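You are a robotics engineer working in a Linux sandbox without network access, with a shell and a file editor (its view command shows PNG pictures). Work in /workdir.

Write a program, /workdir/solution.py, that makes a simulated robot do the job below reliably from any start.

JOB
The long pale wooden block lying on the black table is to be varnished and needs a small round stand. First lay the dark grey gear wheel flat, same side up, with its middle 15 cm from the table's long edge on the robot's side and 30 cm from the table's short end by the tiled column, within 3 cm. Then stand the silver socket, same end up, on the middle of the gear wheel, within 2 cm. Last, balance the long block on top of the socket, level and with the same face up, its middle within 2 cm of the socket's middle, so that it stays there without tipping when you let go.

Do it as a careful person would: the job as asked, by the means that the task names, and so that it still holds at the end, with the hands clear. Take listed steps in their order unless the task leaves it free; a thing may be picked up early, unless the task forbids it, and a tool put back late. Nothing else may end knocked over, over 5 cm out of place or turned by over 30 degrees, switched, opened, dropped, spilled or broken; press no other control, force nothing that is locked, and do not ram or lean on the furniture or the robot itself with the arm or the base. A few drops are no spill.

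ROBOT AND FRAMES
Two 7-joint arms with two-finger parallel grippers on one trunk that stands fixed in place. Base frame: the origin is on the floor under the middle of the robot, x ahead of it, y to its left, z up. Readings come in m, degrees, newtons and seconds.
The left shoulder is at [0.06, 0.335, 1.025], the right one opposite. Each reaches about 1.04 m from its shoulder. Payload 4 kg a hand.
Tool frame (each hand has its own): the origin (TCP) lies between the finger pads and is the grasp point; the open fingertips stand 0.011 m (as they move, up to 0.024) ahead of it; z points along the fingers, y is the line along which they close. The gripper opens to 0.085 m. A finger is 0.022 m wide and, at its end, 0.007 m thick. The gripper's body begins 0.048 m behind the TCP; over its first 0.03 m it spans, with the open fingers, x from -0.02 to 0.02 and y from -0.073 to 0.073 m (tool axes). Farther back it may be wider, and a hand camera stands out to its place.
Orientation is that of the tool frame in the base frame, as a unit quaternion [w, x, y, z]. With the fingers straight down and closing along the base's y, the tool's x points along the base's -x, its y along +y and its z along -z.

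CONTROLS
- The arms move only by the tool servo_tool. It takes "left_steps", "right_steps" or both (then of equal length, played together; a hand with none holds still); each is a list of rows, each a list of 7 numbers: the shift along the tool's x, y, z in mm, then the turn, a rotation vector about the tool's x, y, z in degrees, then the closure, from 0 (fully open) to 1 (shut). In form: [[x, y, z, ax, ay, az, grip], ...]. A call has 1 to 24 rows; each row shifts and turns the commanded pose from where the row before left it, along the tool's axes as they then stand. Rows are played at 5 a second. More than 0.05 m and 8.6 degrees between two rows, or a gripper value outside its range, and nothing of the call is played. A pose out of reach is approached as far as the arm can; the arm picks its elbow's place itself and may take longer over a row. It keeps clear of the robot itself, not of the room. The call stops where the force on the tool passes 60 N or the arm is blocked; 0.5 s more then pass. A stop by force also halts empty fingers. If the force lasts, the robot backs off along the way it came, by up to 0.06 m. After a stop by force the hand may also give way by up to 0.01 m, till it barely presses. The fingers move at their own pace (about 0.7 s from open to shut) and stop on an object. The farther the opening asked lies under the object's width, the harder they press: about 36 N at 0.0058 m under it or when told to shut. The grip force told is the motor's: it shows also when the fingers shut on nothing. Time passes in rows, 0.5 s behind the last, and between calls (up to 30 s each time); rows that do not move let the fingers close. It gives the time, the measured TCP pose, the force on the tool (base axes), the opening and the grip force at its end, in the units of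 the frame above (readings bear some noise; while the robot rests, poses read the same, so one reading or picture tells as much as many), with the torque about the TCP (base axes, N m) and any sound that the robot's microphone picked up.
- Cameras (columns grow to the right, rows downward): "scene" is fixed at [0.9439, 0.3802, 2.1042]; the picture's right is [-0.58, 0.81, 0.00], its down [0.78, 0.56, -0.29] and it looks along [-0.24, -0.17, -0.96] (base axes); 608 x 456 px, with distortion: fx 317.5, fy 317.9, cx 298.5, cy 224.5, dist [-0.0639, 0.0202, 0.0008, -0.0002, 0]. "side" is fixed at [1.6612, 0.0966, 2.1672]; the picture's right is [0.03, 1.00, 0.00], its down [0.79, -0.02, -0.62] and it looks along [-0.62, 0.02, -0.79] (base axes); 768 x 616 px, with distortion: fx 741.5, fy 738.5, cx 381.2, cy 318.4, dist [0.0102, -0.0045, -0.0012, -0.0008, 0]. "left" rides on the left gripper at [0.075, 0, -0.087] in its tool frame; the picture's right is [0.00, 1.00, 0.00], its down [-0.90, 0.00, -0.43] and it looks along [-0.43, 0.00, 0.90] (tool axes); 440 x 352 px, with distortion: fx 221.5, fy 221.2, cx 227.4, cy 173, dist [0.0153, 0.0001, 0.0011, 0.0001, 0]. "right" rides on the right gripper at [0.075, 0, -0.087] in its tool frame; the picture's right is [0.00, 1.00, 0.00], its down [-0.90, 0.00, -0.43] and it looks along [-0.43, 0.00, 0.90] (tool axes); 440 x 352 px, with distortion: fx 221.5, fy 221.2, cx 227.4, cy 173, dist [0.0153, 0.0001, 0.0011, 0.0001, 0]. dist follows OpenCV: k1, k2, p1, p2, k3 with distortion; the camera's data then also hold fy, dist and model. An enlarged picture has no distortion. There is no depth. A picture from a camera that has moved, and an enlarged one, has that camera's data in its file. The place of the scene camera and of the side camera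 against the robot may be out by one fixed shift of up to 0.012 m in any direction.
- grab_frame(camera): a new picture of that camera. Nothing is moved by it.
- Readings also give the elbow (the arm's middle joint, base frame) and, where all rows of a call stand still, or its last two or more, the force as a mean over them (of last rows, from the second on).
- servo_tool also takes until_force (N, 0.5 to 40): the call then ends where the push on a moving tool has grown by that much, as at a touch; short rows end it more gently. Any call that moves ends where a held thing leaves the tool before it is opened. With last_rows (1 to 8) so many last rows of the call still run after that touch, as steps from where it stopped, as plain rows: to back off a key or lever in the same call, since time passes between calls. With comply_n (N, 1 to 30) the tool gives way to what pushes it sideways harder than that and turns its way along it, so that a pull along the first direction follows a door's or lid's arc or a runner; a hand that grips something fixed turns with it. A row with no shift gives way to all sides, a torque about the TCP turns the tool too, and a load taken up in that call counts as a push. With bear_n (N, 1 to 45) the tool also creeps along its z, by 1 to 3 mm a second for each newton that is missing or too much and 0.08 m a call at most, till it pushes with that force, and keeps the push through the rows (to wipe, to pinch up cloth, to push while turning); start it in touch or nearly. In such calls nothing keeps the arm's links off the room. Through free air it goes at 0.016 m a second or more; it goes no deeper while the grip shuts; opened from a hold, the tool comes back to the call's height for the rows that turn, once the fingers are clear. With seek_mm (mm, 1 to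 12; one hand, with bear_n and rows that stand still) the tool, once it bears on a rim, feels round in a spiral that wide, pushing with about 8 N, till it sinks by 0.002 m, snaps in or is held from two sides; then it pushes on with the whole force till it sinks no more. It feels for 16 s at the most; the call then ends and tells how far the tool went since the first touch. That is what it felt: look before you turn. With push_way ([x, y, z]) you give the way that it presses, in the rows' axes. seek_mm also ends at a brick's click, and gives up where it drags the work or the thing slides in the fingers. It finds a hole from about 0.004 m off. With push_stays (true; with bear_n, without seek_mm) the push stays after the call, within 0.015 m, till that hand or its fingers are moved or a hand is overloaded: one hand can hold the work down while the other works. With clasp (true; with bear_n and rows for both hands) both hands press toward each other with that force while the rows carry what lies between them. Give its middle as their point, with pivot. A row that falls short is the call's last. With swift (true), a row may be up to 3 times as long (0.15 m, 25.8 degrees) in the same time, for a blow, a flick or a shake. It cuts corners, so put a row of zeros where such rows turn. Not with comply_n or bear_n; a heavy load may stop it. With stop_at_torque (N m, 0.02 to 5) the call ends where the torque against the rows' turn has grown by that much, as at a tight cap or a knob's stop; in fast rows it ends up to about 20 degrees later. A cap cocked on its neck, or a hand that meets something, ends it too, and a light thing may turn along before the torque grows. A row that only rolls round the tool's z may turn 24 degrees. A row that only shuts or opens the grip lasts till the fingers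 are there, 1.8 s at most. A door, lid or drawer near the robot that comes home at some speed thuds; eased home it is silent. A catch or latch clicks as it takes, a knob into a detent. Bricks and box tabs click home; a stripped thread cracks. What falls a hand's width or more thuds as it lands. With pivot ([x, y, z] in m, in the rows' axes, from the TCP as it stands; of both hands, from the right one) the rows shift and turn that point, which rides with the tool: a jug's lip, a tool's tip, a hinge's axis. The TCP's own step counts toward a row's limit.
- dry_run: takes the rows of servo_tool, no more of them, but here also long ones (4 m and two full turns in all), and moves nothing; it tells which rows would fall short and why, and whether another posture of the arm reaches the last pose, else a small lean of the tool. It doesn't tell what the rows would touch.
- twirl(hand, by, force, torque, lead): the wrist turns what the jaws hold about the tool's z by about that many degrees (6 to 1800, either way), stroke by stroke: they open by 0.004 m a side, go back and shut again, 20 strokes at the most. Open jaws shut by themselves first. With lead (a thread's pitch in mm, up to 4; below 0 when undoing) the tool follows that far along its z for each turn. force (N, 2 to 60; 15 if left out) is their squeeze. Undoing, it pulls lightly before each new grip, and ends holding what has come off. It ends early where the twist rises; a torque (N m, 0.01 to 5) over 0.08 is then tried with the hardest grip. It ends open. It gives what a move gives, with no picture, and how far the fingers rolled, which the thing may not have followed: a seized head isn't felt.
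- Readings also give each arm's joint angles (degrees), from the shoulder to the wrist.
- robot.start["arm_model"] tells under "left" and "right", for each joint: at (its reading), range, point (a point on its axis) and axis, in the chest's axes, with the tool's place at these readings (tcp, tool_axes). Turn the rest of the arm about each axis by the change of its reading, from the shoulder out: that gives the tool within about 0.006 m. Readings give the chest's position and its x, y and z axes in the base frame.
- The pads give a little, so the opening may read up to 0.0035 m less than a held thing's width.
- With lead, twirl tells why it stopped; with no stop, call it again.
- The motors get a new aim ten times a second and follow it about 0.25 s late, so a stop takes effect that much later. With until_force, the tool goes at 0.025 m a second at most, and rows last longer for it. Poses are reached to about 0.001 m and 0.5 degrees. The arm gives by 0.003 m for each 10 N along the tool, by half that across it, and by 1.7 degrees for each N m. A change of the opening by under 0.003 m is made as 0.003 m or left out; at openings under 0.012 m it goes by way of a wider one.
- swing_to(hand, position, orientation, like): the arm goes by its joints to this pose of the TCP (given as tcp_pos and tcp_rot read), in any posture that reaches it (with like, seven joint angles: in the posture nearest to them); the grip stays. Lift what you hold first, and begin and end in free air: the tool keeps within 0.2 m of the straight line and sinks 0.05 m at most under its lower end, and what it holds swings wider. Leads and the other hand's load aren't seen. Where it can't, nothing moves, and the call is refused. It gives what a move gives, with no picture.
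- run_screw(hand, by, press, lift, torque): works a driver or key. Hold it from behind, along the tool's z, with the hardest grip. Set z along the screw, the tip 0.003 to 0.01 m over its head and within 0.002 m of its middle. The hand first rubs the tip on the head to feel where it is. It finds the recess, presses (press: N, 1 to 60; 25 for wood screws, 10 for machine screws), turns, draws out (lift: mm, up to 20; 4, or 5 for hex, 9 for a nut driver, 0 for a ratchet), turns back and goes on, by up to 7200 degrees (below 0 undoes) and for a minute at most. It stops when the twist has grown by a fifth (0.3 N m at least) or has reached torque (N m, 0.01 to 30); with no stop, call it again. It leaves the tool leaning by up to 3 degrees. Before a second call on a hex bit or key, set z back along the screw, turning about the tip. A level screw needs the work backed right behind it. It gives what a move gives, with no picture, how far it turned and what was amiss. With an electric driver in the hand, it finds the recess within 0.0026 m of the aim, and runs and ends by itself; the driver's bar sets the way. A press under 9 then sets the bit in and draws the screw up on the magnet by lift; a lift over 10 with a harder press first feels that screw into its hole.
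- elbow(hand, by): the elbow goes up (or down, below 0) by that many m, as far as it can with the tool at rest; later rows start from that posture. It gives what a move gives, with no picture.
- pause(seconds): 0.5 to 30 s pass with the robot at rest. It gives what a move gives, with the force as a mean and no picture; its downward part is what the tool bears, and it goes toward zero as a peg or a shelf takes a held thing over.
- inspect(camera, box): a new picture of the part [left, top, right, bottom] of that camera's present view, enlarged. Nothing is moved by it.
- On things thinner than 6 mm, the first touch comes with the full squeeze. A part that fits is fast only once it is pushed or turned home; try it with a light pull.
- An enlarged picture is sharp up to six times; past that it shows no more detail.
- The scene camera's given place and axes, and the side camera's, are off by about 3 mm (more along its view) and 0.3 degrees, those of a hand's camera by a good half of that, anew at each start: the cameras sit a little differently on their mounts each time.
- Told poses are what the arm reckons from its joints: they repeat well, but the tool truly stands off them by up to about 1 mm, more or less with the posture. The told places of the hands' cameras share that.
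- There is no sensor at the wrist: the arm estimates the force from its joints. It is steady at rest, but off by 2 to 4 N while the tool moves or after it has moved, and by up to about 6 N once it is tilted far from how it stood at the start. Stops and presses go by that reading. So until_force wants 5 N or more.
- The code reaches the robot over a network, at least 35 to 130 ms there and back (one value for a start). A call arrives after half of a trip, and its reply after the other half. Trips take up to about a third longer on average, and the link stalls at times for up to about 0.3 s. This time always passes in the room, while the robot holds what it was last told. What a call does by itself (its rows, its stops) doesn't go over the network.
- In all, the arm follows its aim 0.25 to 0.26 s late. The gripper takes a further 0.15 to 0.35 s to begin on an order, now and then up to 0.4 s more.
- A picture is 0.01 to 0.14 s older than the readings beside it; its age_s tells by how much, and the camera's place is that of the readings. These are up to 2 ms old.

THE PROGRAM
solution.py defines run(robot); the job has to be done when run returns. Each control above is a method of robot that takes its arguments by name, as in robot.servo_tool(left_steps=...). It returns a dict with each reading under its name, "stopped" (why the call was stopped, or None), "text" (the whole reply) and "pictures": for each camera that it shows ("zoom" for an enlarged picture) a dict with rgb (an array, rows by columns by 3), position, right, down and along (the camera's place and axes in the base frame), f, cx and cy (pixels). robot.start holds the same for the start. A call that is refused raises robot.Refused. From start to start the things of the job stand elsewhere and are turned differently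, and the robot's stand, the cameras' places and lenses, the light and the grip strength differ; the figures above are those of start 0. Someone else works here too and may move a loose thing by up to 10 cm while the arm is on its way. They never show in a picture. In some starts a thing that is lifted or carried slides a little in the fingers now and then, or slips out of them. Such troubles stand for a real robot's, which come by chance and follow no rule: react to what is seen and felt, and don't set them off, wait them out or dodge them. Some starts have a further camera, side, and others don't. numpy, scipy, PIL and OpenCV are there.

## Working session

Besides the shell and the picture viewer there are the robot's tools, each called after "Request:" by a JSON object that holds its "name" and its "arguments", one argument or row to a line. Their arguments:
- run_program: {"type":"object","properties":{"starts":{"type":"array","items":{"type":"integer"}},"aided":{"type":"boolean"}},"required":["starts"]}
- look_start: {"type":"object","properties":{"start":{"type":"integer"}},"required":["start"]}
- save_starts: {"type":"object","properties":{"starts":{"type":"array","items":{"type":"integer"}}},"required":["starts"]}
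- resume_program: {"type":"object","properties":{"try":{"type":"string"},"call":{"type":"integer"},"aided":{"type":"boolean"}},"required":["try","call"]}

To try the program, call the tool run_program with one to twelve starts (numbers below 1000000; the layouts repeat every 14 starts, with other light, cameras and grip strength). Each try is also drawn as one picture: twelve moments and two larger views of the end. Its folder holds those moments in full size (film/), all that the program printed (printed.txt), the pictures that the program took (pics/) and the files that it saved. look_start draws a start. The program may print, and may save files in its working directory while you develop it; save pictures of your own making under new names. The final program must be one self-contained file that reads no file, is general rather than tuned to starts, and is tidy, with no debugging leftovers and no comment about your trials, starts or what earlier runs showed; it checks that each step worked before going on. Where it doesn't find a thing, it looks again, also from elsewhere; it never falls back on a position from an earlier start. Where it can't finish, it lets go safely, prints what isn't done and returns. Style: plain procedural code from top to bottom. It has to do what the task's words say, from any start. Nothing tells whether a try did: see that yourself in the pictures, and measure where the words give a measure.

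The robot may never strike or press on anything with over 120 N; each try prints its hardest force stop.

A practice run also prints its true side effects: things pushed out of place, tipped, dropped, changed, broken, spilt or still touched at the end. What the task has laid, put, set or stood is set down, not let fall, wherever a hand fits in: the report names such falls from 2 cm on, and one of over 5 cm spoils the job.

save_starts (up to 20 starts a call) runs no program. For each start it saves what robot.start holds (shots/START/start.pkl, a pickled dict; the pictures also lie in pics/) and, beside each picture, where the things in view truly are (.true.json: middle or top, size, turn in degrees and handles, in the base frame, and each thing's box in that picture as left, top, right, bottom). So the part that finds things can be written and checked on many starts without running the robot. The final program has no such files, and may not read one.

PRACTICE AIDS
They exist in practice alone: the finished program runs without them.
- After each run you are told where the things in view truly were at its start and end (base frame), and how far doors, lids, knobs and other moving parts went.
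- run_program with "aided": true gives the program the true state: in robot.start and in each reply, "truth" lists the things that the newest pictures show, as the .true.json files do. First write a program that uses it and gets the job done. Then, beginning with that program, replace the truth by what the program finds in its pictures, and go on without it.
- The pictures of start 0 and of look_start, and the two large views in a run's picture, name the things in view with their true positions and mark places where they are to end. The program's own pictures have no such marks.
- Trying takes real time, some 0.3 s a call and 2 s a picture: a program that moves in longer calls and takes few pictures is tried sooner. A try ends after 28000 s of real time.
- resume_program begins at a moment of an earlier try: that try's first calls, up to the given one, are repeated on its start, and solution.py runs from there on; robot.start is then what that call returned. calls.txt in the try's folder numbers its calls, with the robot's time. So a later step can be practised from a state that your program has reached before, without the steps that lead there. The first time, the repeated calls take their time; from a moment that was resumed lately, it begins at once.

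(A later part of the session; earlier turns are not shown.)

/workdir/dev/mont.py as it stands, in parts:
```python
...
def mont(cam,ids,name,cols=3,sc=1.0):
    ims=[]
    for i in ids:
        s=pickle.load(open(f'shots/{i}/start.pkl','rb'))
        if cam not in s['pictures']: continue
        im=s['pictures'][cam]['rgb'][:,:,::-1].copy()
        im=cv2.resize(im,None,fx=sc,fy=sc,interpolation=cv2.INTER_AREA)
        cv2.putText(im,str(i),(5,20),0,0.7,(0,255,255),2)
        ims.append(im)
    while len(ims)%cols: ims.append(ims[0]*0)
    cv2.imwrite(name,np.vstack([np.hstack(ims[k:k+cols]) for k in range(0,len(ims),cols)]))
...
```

View /workdir/dev/out/m_scene0.png

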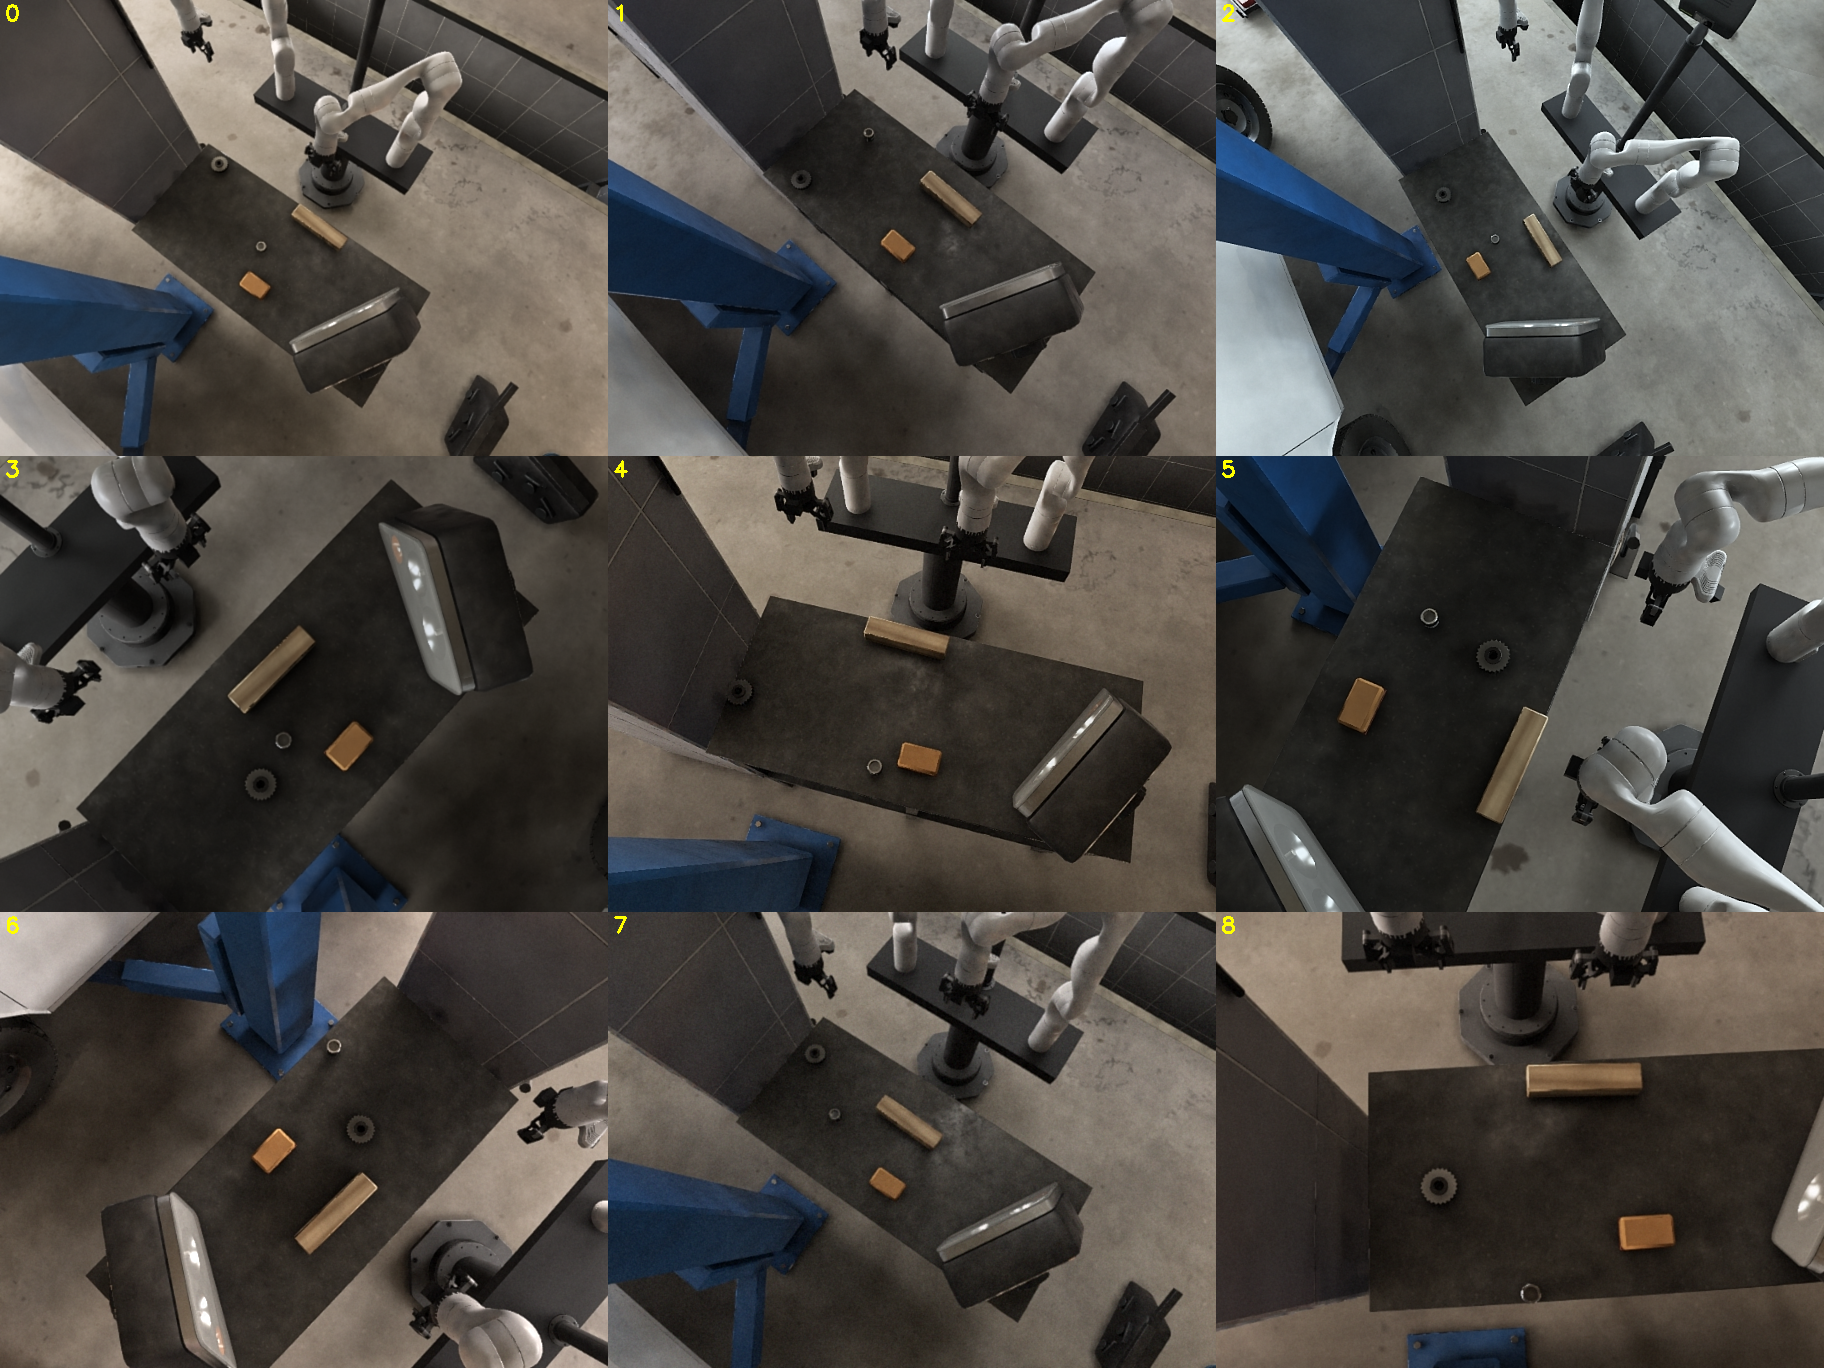

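View /workdir/dev/out/m_side0.png

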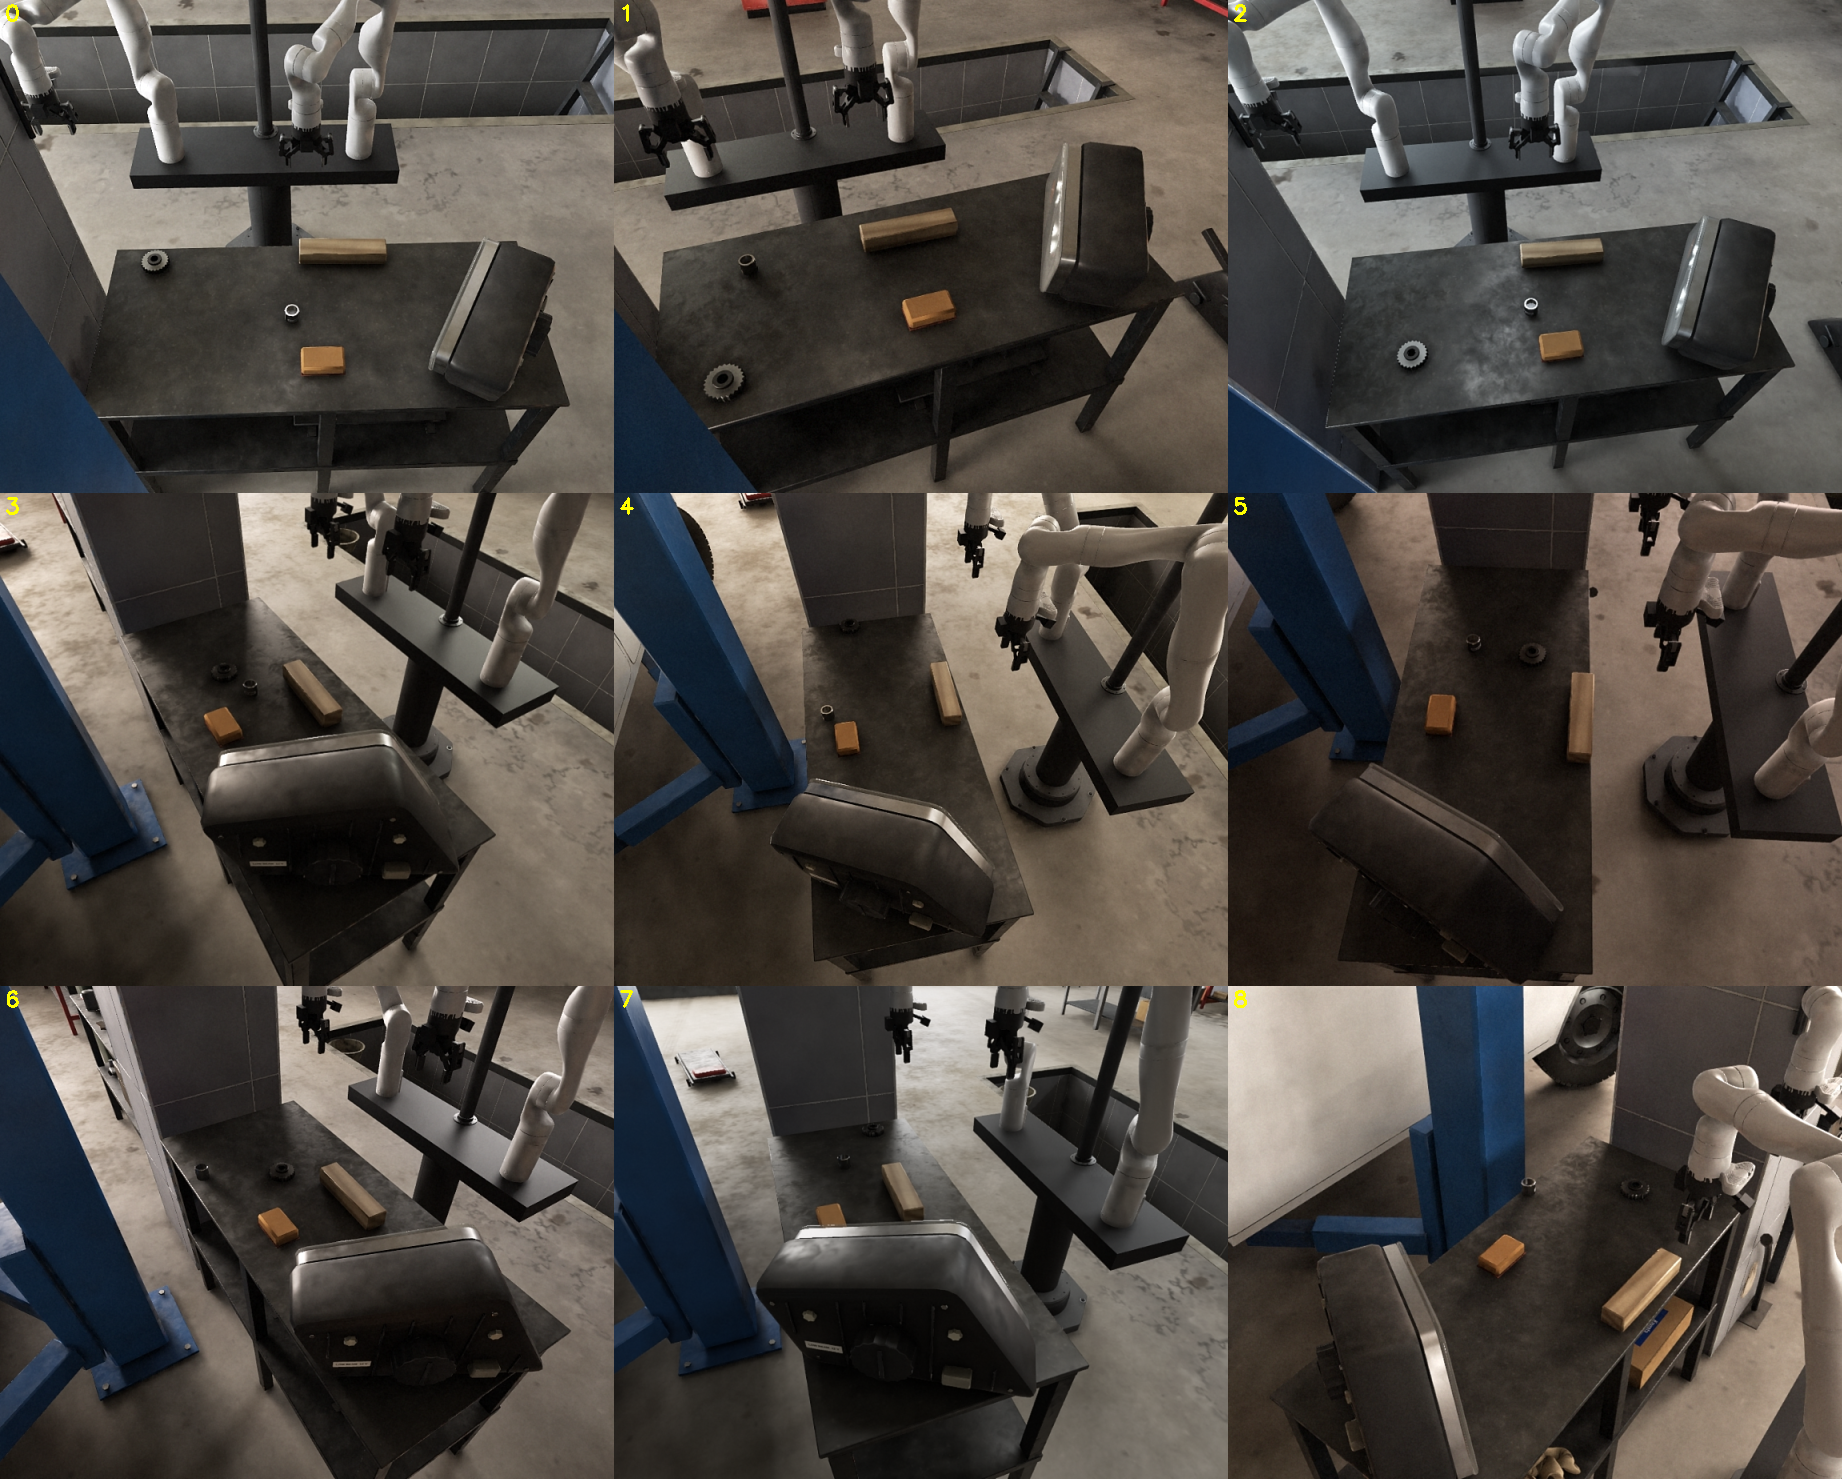

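```bash
cd /workdir; cat > dev/common.py <<'E'
import pickle,cv2,numpy as np,json
def load(i):
    s=pickle.load(open(f'/workdir/shots/{i}/start.pkl','rb'))
    t={}
    for c in s['pictures']:
        for th in json.load(open(f'/workdir/shots/{i}/pics/000_{c}.true.json'))['things']:
            t[th['name']]=th
    return s,t
def project(p,P):
    P=np.asarray(P,float); d=P-np.asarray(p['position'])
    z=d@np.asarray(p['along']); x=d@np.asarray(p['right'])/z; y=d@np.asarray(p['down'])/z
    if p.get('dist') is not None:
        k1,k2,p1,p2,k3=p['dist']; r2=x*x+y*y; g=1+r2*(k1+r2*(k2+r2*k3))
        x,y=x*g+2*p1*x*y+p2*(r2+2*x*x), y*g+p1*(r2+2*y*y)+2*p2*x*y
    return np.stack([p['f']*x+p['cx'],p.get('fy',p['f'])*y+p['cy']],-1)
def ortho(p,x0,x1,y0,y1,z,res):
    xs=np.arange(x0,x1,res); ys=np.arange(y0,y1,res)
    X,Y=np.meshgrid(xs,ys,indexing='ij')
    uv=project(p,np.stack([X,Y,X*0+z],-1)).astype(np.float32)
    return cv2.remap(p['rgb'],uv[...,0],uv[...,1],cv2.INTER_CUBIC)
E
cat > dev/o1.py <<'E'
import sys; sys.path.insert(0,'/workdir/dev')
from common import *
ims=[]
for i in range(14):
    s,t=load(i)
    top=t['far black table top']['top']
    x0=top[0]-0.2675; y0=top[1]-0.595
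    res=0.0025
    o=ortho(s['pictures']['scene'],x0-0.1,x0+0.6-1e-6,y0-0.15,y0+1.35-1e-6,0.8,res)[:,:,::-1].copy()
    o=(255*(o/255.)**0.6).astype(np.uint8)
    cv2.rectangle(o,(60,40),(60+int(1.2/res),40+int(0.5/res)),(0,255,0),1)
    cv2.putText(o,f'{i} {x0:.3f} {y0:.3f}',(5,20),0,0.6,(0,255,255),2)
    ims.append(o)
    print(i,round(x0,3),round(y0,3),{k:(np.round(np.array(v['centre'][:2])-[x0,y0],3).tolist()) for k,v in t.items() if 'centre' in v})
ims.append(ims[0]*0)
cv2.imwrite('dev/out/o1.png',np.vstack([np.hstack(ims[k:k+3]) for k in range(0,15,3)]))
E
python3 dev/o1.py
```

```text
0 0.53 -0.43 {'gear wheel': [0.064, 0.123], 'socket': [0.259, 0.514], 'wooden block': [0.052, 0.663]}
1 0.479 -0.43 {'gear wheel': [0.446, 0.141], 'socket': [0.138, 0.209], 'wooden block': [0.145, 0.62]}
2 0.53 -0.43 {'gear wheel': [0.372, 0.201], 'socket': [0.273, 0.527], 'wooden block': [0.095, 0.645]}
3 0.53 -0.43 {'gear wheel': [0.304, 0.371], 'socket': [0.271, 0.489], 'wooden block': [0.131, 0.597]}
4 0.53 -0.48 {'gear wheel': [0.34, 0.036], 'socket': [0.452, 0.478], 'wooden block': [0.058, 0.467]}
5 0.53 -0.38 {'gear wheel': [0.17, 0.37], 'socket': [0.34, 0.344], 'wooden block': [0.033, 0.582]}
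6 0.479 -0.38 {'gear wheel': [0.272, 0.381], 'socket': [0.482, 0.268], 'wooden block': [0.167, 0.592]}
7 0.48 -0.43 {'gear wheel': [0.155, 0.085], 'socket': [0.305, 0.296], 'wooden block': [0.182, 0.529]}
8 0.48 -0.38 {'gear wheel': [0.276, 0.157], 'socket': [0.51, 0.338], 'wooden block': [0.062, 0.484]}
9 0.53 -0.38 {'gear wheel': [0.381, 0.158], 'socket': [0.423, 0.411], 'wooden block': [0.206, 0.617]}
10 0.479 -0.43 {'gear wheel': [0.46, 0.116], 'socket': [0.15, 0.198], 'wooden block': [0.049, 0.464]}
11 0.48 -0.43 {'gear wheel': [0.065, 0.26], 'socket': [0.274, 0.337], 'wooden block': [0.283, 0.551], 'sanding block': [0.4, 0.59]}
12 0.43 -0.23 {'gear wheel': [0.456, 0.105], 'socket': [0.432, 0.22], 'wooden block': [0.27, 0.437], 'sanding block': [0.4, 0.59]}
13 0.53 -0.48 {'gear wheel': [0.317, 0.299], 'socket': [0.271, 0.455], 'wooden block': [0.106, 0.547]}
```

View /workdir/dev/out/o1.png

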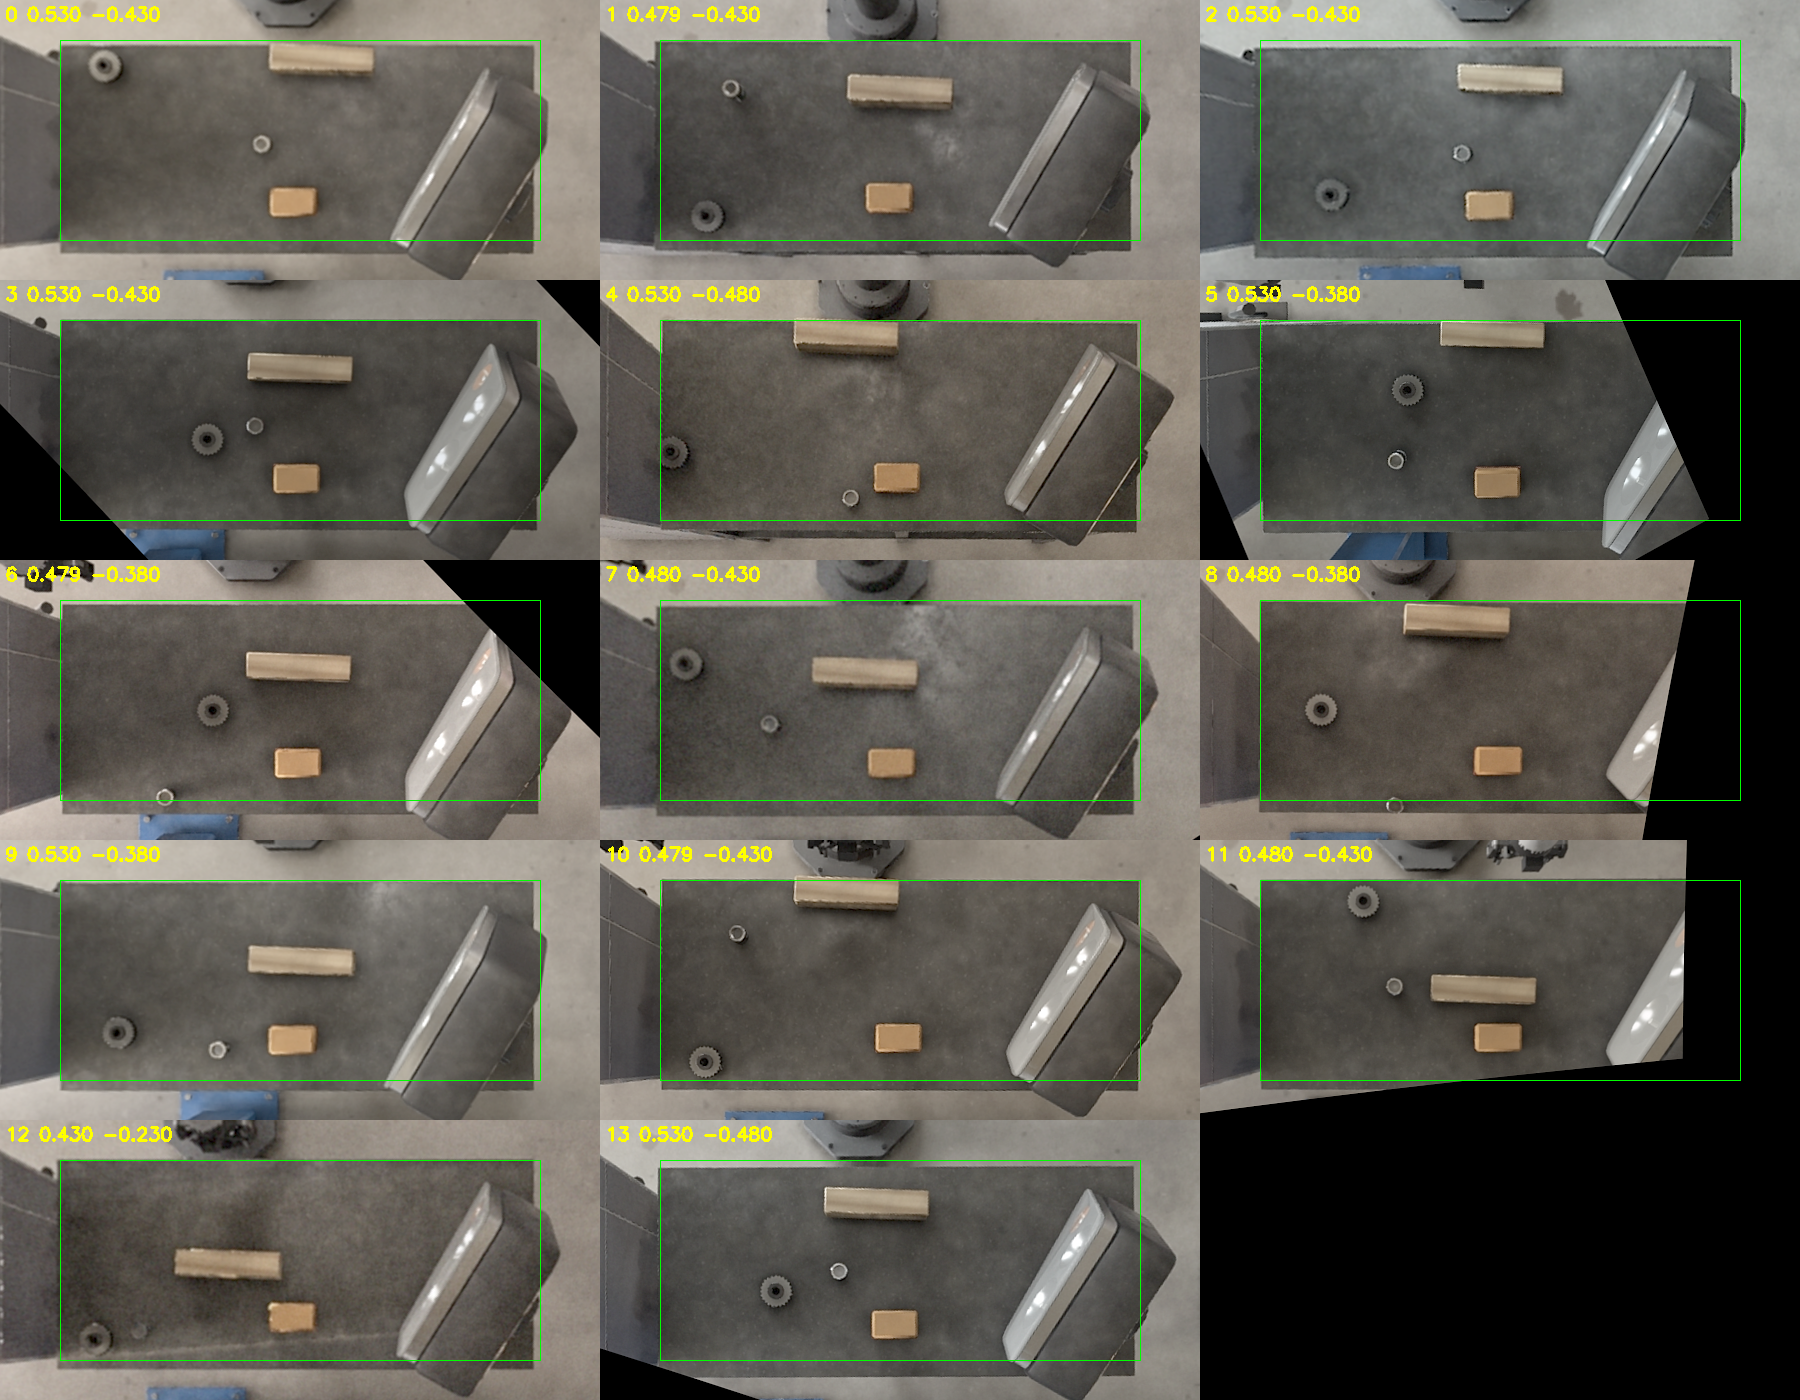

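```bash
cd /workdir; cat > solution.py <<'E'
import numpy as np, cv2, pickle
def project(p,P):
    P=np.asarray(P,float); d=P-np.asarray(p['position'])
    z=d@np.asarray(p['along']); x=d@np.asarray(p['right'])/z; y=d@np.asarray(p['down'])/z
    if p.get('dist') is not None:
        k1,k2,p1,p2,k3=p['dist']; r2=x*x+y*y; g=1+r2*(k1+r2*(k2+r2*k3))
        x,y=x*g+2*p1*x*y+p2*(r2+2*x*x), y*g+p1*(r2+2*y*y)+2*p2*x*y
    return np.stack([p['f']*x+p['cx'],p.get('fy',p['f'])*y+p['cy']],-1)
def run(robot):
    s=robot.start
    print(s['truth'])
    T={t['name']:t for t in (s['truth']['things'] if isinstance(s['truth'],dict) else s['truth'])}
    for cam in ('side','scene'):
        p=s['pictures'][cam]
        for n,w in (('gear wheel',32),('socket',32),('wooden block',80)):
            u,v=project(p,T[n]['centre'])
            r=robot.inspect(camera=cam,box=[int(u-w),int(v-w*.75),int(u+w),int(v+w*.75)])
            z=r['pictures']['zoom']
            print(cam,n,r['time_s'] if 'time_s' in r else None,{k:(x if k!='rgb' else x.shape) for k,x in z.items()})
    print(r['text'], list(r))
    r=robot.grab_frame(camera='scene'); print(r['text'], list(r))
    r=robot.servo_tool(left_steps=[[0,0,-10,0,0,0,0]]); print(r['text'], list(r), list(r['pictures']))
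    r=robot.dry_run(left_steps=[[-600,0,0,0,0,0,0]]); print(r)
    r=robot.dry_run(left_steps=[[-100,0,0,0,0,0,0]]); print(r)
E
```

```text
(no output)
```

Request:
{"name": "run_program", "arguments": {
  "starts": [1],
  "aided": true
}}

```text
start 1: the program ran to its end; ended at 1 s after 10 calls; force stops 0; side effects: none; picture: runs/002_start1/film.png
truly, at the start (base frame, m): gear wheel middle [0.925, -0.289, 0.811], turned -4.0 degrees; far black table top top [0.747, 0.165, 0.8], turned 0.0 degrees; socket middle [0.618, -0.221, 0.819], turned -142.0 degrees; wooden block middle [0.624, 0.19, 0.825], turned 88.0 degrees
truly, at the end (base frame, m): gear wheel middle [0.925, -0.289, 0.811], turned -4.0 degrees; far black table top top [0.747, 0.165, 0.8], turned 0.0 degrees; socket middle [0.618, -0.221, 0.819], turned -142.0 degrees; wooden block middle [0.624, 0.19, 0.825], turned 88.0 degrees
.4, 18.6, -30.4, 83.0, 9.4, 80.9, 144.1]
left_elbow: [0.1909, 0.3242, 1.425]
right_tcp_pos: [0.4611, -0.2878, 1.0426]
right_tcp_rot: [0.0, 0.0, 1.0, 0.0]
right_wrist_force: [0.1, -0.2, -0.2]
right_torque: [0.01, 0.02, 0.02]
right_grip_width: 0.0851
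right_grasp_force: 0.1
right_joint angles: [-41.6, 32.2, -77.4, 89.8, 31.5, 83.4, 142.4]
right_elbow: [0.2161, -0.4831, 1.3838]
left joints allow a turn about the tool's z of: [80.0, -340.0]
chest position: [0.0, 0.0003, 1.0248]
chest axes: [[1.0, 0.0, 0.0], [0.0, 1.0, 0.0], [0.0, 0.0, 1.0]] ['stopped', 'text', 'time_s', 'left_tcp_pos', 'left_tcp_rot', 'left_wrist_force', 'left_torque', 'left_grip_width', 'left_grasp_force', 'left_joint angles', 'left_elbow', 'right_tcp_pos', 'right_tcp_rot', 'right_wrist_force', 'right_torque', 'right_grip_width', 'right_grasp_force', 'right_joint angles', 'right_elbow', "left joints allow a turn about the tool's z of", 'chest position', 'chest axes', 'truth', 'pictures'] []
{'stopped': None, 'text': 'left hand would fall short: row 1 (row 1: joint 6 at its end (1 is at the shoulder); short by 0.364 m and 0.0 degrees; no clear posture reaches the last pose from here)', 'left hand would fall short': 'row 1 (row 1: joint 6 at its end (1 is at the shoulder); short by 0.364 m and 0.0 degrees; no clear posture reaches the last pose from here)', 'truth': [{'name': 'gear wheel', 'centre': [0.925, -0.289, 0.811], 'size': [0.077, 0.077, 0.022], 'yaw': -4.0, 'tilt': 0, 'foot_top_z': [0.8, 0.822]}, {'name': 'far black table top', 'top': [0.747, 0.165, 0.8], 'size': [0.465, 1.13], 'yaw': 0.0}, {'name': 'socket', 'centre': [0.618, -0.221, 0.819], 'size': [0.039, 0.039, 0.038], 'yaw': -142.0, 'tilt': 0, 'foot_top_z': [0.8, 0.838]}, {'name': 'wooden block', 'centre': [0.624, 0.19, 0.825], 'size': [0.25, 0.06, 0.05], 'yaw': 88.0, 'tilt': 0, 'foot_top_z': [0.8, 0.85]}], 'pictures': {}}
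{'stopped': None, 'text': 'every row is in reach', 'every row is in reach': '', 'truth': [{'name': 'gear wheel', 'centre': [0.925, -0.289, 0.811], 'size': [0.077, 0.077, 0.022], 'yaw': -4.0, 'tilt': 0, 'foot_top_z': [0.8, 0.822]}, {'name': 'far black table top', 'top': [0.747, 0.165, 0.8], 'size': [0.465, 1.13], 'yaw': 0.0}, {'name': 'socket', 'centre': [0.618, -0.221, 0.819], 'size': [0.039, 0.039, 0.038], 'yaw': -142.0, 'tilt': 0, 'foot_top_z': [0.8, 0.838]}, {'name': 'wooden block', 'centre': [0.624, 0.19, 0.825], 'size': [0.25, 0.06, 0.05], 'yaw': 88.0, 'tilt': 0, 'foot_top_z': [0.8, 0.85]}], 'pictures': {}}
```

```bash
cd /workdir; ls runs/002_start1 runs/002_start1/pics; cat runs/002_start1/calls.txt; cut -c1-420 runs/002_start1/printed.txt | head -24; cat > dev/tile.py <<'E'
import sys,cv2,numpy as np
# tile.py out cols width files...
out,cols,w=sys.argv[1],int(sys.argv[2]),int(sys.argv[3])
ims=[]
for f in sys.argv[4:]:
    im=cv2.imread(f); im=cv2.resize(im,(w,int(w*im.shape[0]/im.shape[1])),interpolation=cv2.INTER_AREA if w<im.shape[1] else cv2.INTER_CUBIC)
    cv2.putText(im,f.split('/')[-1][:-4],(3,12),0,0.4,(0,255,255),1); ims.append(im)
h=max(i.shape[0] for i in ims)
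ims=[np.pad(i,((0,h-i.shape[0]),(0,0),(0,0))) for i in ims]
while len(ims)%cols: ims.append(ims[0]*0)
cv2.imwrite(out,np.vstack([np.hstack(ims[k:k+cols]) for k in range(0,len(ims),cols)]))
E
python3 dev/tile.py dev/out/t.png 3 500 runs/002_start1/pics/*zoom*.png
```

```text
runs/002_start1:
calls.txt
film
film.png
pics
printed.txt
solution.py

runs/002_start1/pics:
000_left.json
000_left.png
000_right.json
000_right.png
000_scene.json
000_scene.png
000_side.json
000_side.png
001_zoom.json
001_zoom.png
002_zoom.json
002_zoom.png
003_zoom.json
003_zoom.png
004_zoom.json
004_zoom.png
005_zoom.json
005_zoom.png
006_zoom.json
006_zoom.png
007_scene.json
007_scene.png
1 0.1 s inspect
2 0.1 s inspect
3 0.2 s inspect
4 0.2 s inspect
5 0.3 s inspect
6 0.4 s inspect
7 0.4 s grab_frame
8 1.2 s servo_tool
9 1.2 s dry_run
10 1.3 s dry_run
[{'name': 'gear wheel', 'centre': [0.925, -0.289, 0.811], 'size': [0.077, 0.077, 0.022], 'yaw': -4.0, 'tilt': 0, 'foot_top_z': [0.8, 0.822]}, {'name': 'far black table top', 'top': [0.747, 0.165, 0.8], 'size': [0.465, 1.13], 'yaw': 0.0}, {'name': 'socket', 'centre': [0.618, -0.221, 0.819], 'size': [0.039, 0.039, 0.038], 'yaw': -142.0, 'tilt': 0, 'foot_top_z': [0.8, 0.838]}, {'name': 'wooden block', 'centre': [0.624, 
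side gear wheel None {'position': array([ 1.4862, -0.0636,  1.6847]), 'right': array([0.3072, 0.9517, 0.    ]), 'down': array([ 0.6922, -0.2234, -0.6863]), 'along': array([-0.6531,  0.2108, -0.7274]), 'f': 7129.7, 'cx': 3284.0, 'cy': -1635.0, 'age_s': 0.046, 'rgb': (614, 768, 3)}
side socket None {'position': array([ 1.4862, -0.0636,  1.6847]), 'right': array([0.3072, 0.9517, 0.    ]), 'down': array([ 0.6922, -0.2234, -0.6863]), 'along': array([-0.6531,  0.2108, -0.7274]), 'f': 7129.7, 'cx': 2937.2, 'cy': 141.7, 'age_s': 0.039, 'rgb': (614, 768, 3)}
side wooden block None {'position': array([ 1.4862, -0.0636,  1.6847]), 'right': array([0.3072, 0.9517, 0.    ]), 'down': array([ 0.6922, -0.2234, -0.6863]), 'along': array([-0.6531,  0.2108, -0.7274]), 'f': 2840.0, 'cx': 442.4, 'cy': 453.4, 'age_s': 0.043, 'rgb': (614, 768, 3)}
scene gear wheel None {'position': array([1.0603, 0.3467, 1.9905]), 'right': array([-0.6525,  0.7578,  0.    ]), 'down': array([ 0.7264,  0.6254, -0.2849]), 'along': array([-0.2159, -0.1859, -0.9585]), 'f': 3141.5, 'cx': 1274.8, 'cy': 626.2, 'age_s': 0.044, 'rgb': (454, 608, 3)}
scene socket None {'position': array([1.0603, 0.3467, 1.9905]), 'right': array([-0.6525,  0.7578,  0.    ]), 'down': array([ 0.7264,  0.6254, -0.2849]), 'along': array([-0.2159, -0.1859, -0.9585]), 'f': 3138.8, 'cx': 645.9, 'cy': 1044.9, 'age_s': 0.028, 'rgb': (454, 608, 3)}
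scene wooden block None {'position': array([1.0603, 0.3467, 1.9905]), 'right': array([-0.6525,  0.7578,  0.    ]), 'down': array([ 0.7264,  0.6254, -0.2849]), 'along': array([-0.2159, -0.1859, -0.9585]), 'f': 1266.3, 'cx': 134.4, 'cy': 316.5, 'age_s': 0.021, 'rgb': (454, 608, 3)}
3.75 times; it has an f, cx and cy of its own ['stopped', 'text', '3.75 times; it has an f, cx and cy of its own', 'truth', 'pictures']
taken ['stopped', 'text', 'taken', 'truth', 'pictures']
time_s: 1.2
left_tcp_pos: [0.4393, 0.1358, 1.0664]
left_tcp_rot: [0.0, 0.0, 1.0, 0.0]
left_wrist_force: [-1.3, 0.7, -0.8]
left_torque: [-0.04, 0.11, 0.09]
left_grip_width: 0.0851
left_grasp_force: 0.1
left_joint angles: [5.4, 18.6, -30.4, 83.0, 9.4, 80.9, 144.1]
left_elbow: [0.1909, 0.3242, 1.425]
right_tcp_pos: [0.4611, -0.2878, 1.0426]
right_tcp_rot: [0.0, 0.0, 1.0, 0.0]
right_wrist_force: [0.1, -0.2, -0.2]
right_torque: [0.01, 0.02, 0.02]
right_grip_width: 0.0851
right_grasp_force: 0.1
```

View /workdir/dev/out/t.png

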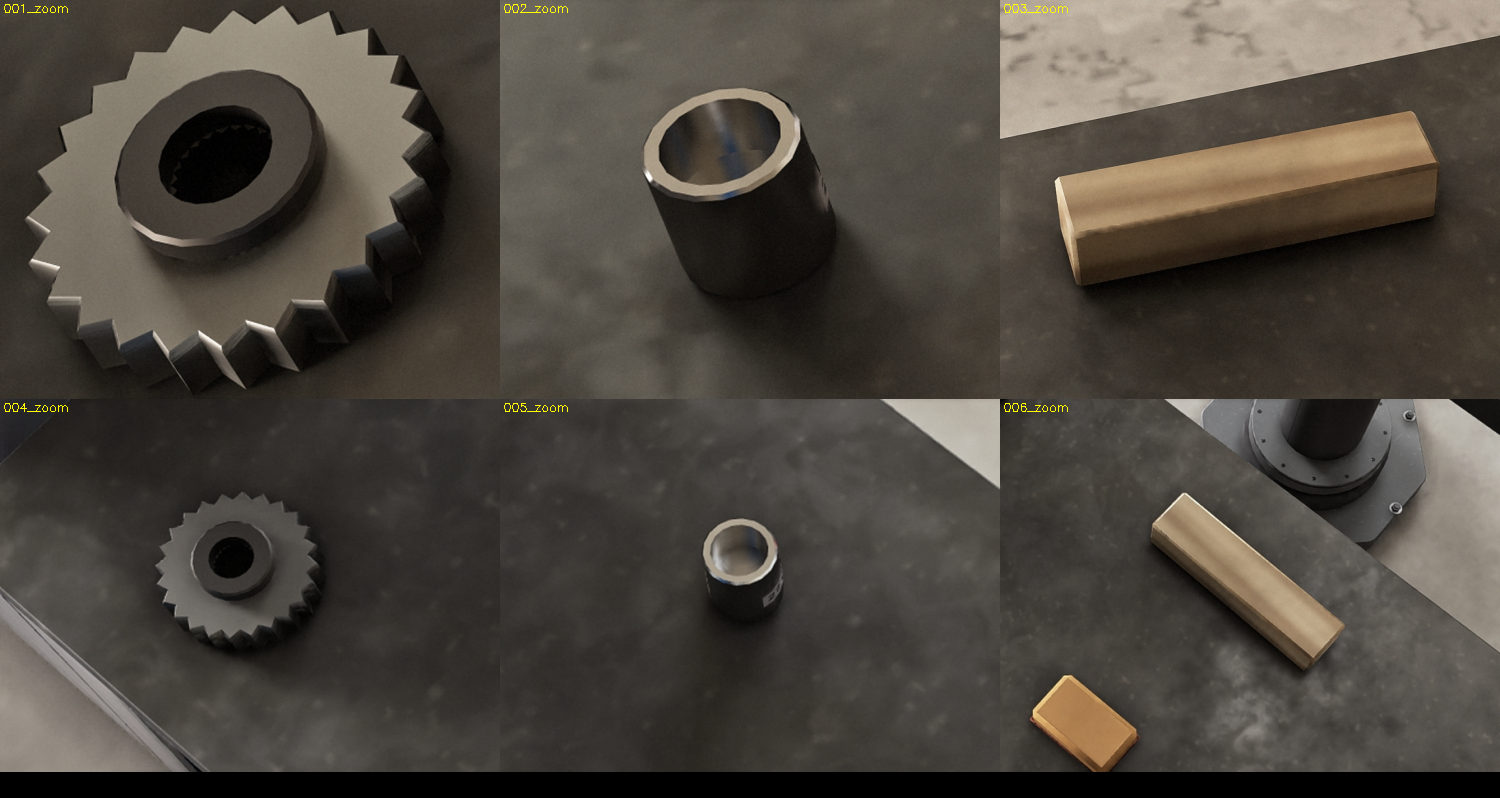

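```bash
cd /workdir; cat >> dev/common.py <<'E'
def loadpic(f):
    p=json.load(open(f[:-4]+'.json'))
    p={k:(np.array(v) if isinstance(v,list) else v) for k,v in p.items()}
    p['rgb']=cv2.imread(f)[:,:,::-1].copy()
    return p
def tile(ims,cols,name):
    h=max(i.shape[0] for i in ims); w=max(i.shape[1] for i in ims)
    ims=[np.pad(i if i.ndim==3 else cv2.cvtColor(i,cv2.COLOR_GRAY2BGR),((0,h-i.shape[0]),(0,w-i.shape[1]),(0,0))) for i in ims]
    while len(ims)%cols: ims.append(ims[0]*0)
    cv2.imwrite(name,np.vstack([np.hstack(ims[k:k+cols]) for k in range(0,len(ims),cols)]))
E
cat > dev/o2.py <<'E'
import sys; sys.path.insert(0,'/workdir/dev')
from common import *
ims=[]
R='runs/002_start1/pics/'
for f,c,z in (('001',(0.925,-0.289),0.822),('004',(0.925,-0.289),0.822),('002',(0.618,-0.221),0.838),('005',(0.618,-0.221),0.838)):
    p=loadpic(R+f+'_zoom.png')
    o=ortho(p,c[0]-0.06,c[0]+0.06-1e-7,c[1]-0.06,c[1]+0.06-1e-7,z,0.0002)[:,:,::-1].copy()
    o=(255*(o/255.)**0.6).astype(np.uint8)
    for k in range(0,600,50):
        cv2.line(o,(k,0),(k,8),(0,255,0)); cv2.line(o,(0,k),(8,k),(0,255,0))
    d=np.array([c[0],c[1],z])-p['position']; print(f,d[:2]/-d[2])
    ims.append(o)
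tile(ims,2,'dev/out/t.png')
E
python3 dev/o2.py
```

```text
001 [-0.65051582 -0.26127275]
004 [-0.11578947 -0.54403081]
002 [-1.0253927  -0.18589819]
005 [-0.3837744  -0.49258134]
```

View /workdir/dev/out/t.png

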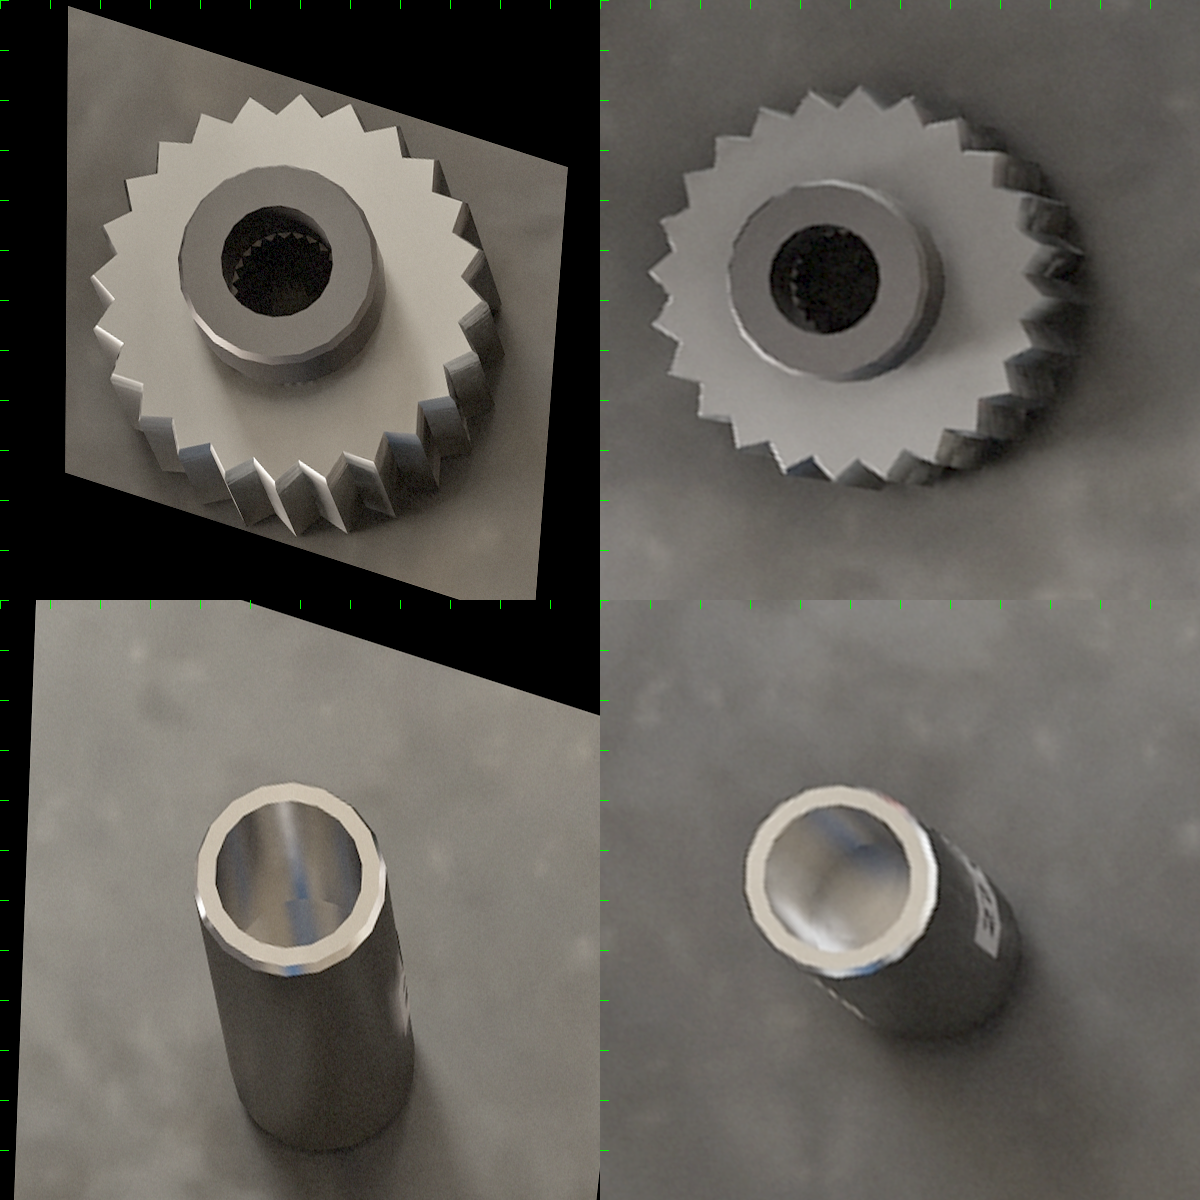

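```bash
cd /workdir; cat > dev/o3.py <<'E'
import sys; sys.path.insert(0,'/workdir/dev')
from common import *
def box(im,p,lo,hi,col,sc):
    import itertools
    C=np.array(list(itertools.product(*zip(lo,hi))))
    for a in range(8):
        for b in range(a):
            if (C[a]!=C[b]).sum()==1:
                L=np.linspace(C[a],C[b],40); d=(L-p['position'])@p['along']
                uv=project(p,L[d>0.2]); uv=uv[(np.abs(uv-300)<600).all(1)]
                if len(uv)>1: cv2.polylines(im,[((uv+.5)*sc).astype(np.int32)],False,col,1)
ims=[]
for i,c in ((4,'side'),(8,'side'),(5,'scene'),(0,'right')):
    s,t=load(i); top=t['far black table top']['top']; o=np.array([top[0]-0.2625,top[1]-0.595,0])
    p=s['pictures'][c]; sc=850/p['rgb'].shape[1]
    im=cv2.resize((255*(p['rgb'][:,:,::-1]/255.)**0.6).astype(np.uint8),None,fx=sc,fy=sc)
    box(im,p,o+[0,0,0.8],o+[0.525,1.19,0.8001],(0,255,0),sc)
    box(im,p,o+[0.015,-0.52,0],o+[0.515,-0.02,1.4],(0,0,255),sc)
    box(im,p,o+[0.68,0.25,0],o+[0.93,0.5,1.4],(255,255,0),sc)
    ims.append(im)
tile(ims,2,'dev/out/t.png')
E
python3 dev/o3.py
```

```text
(no output)
```

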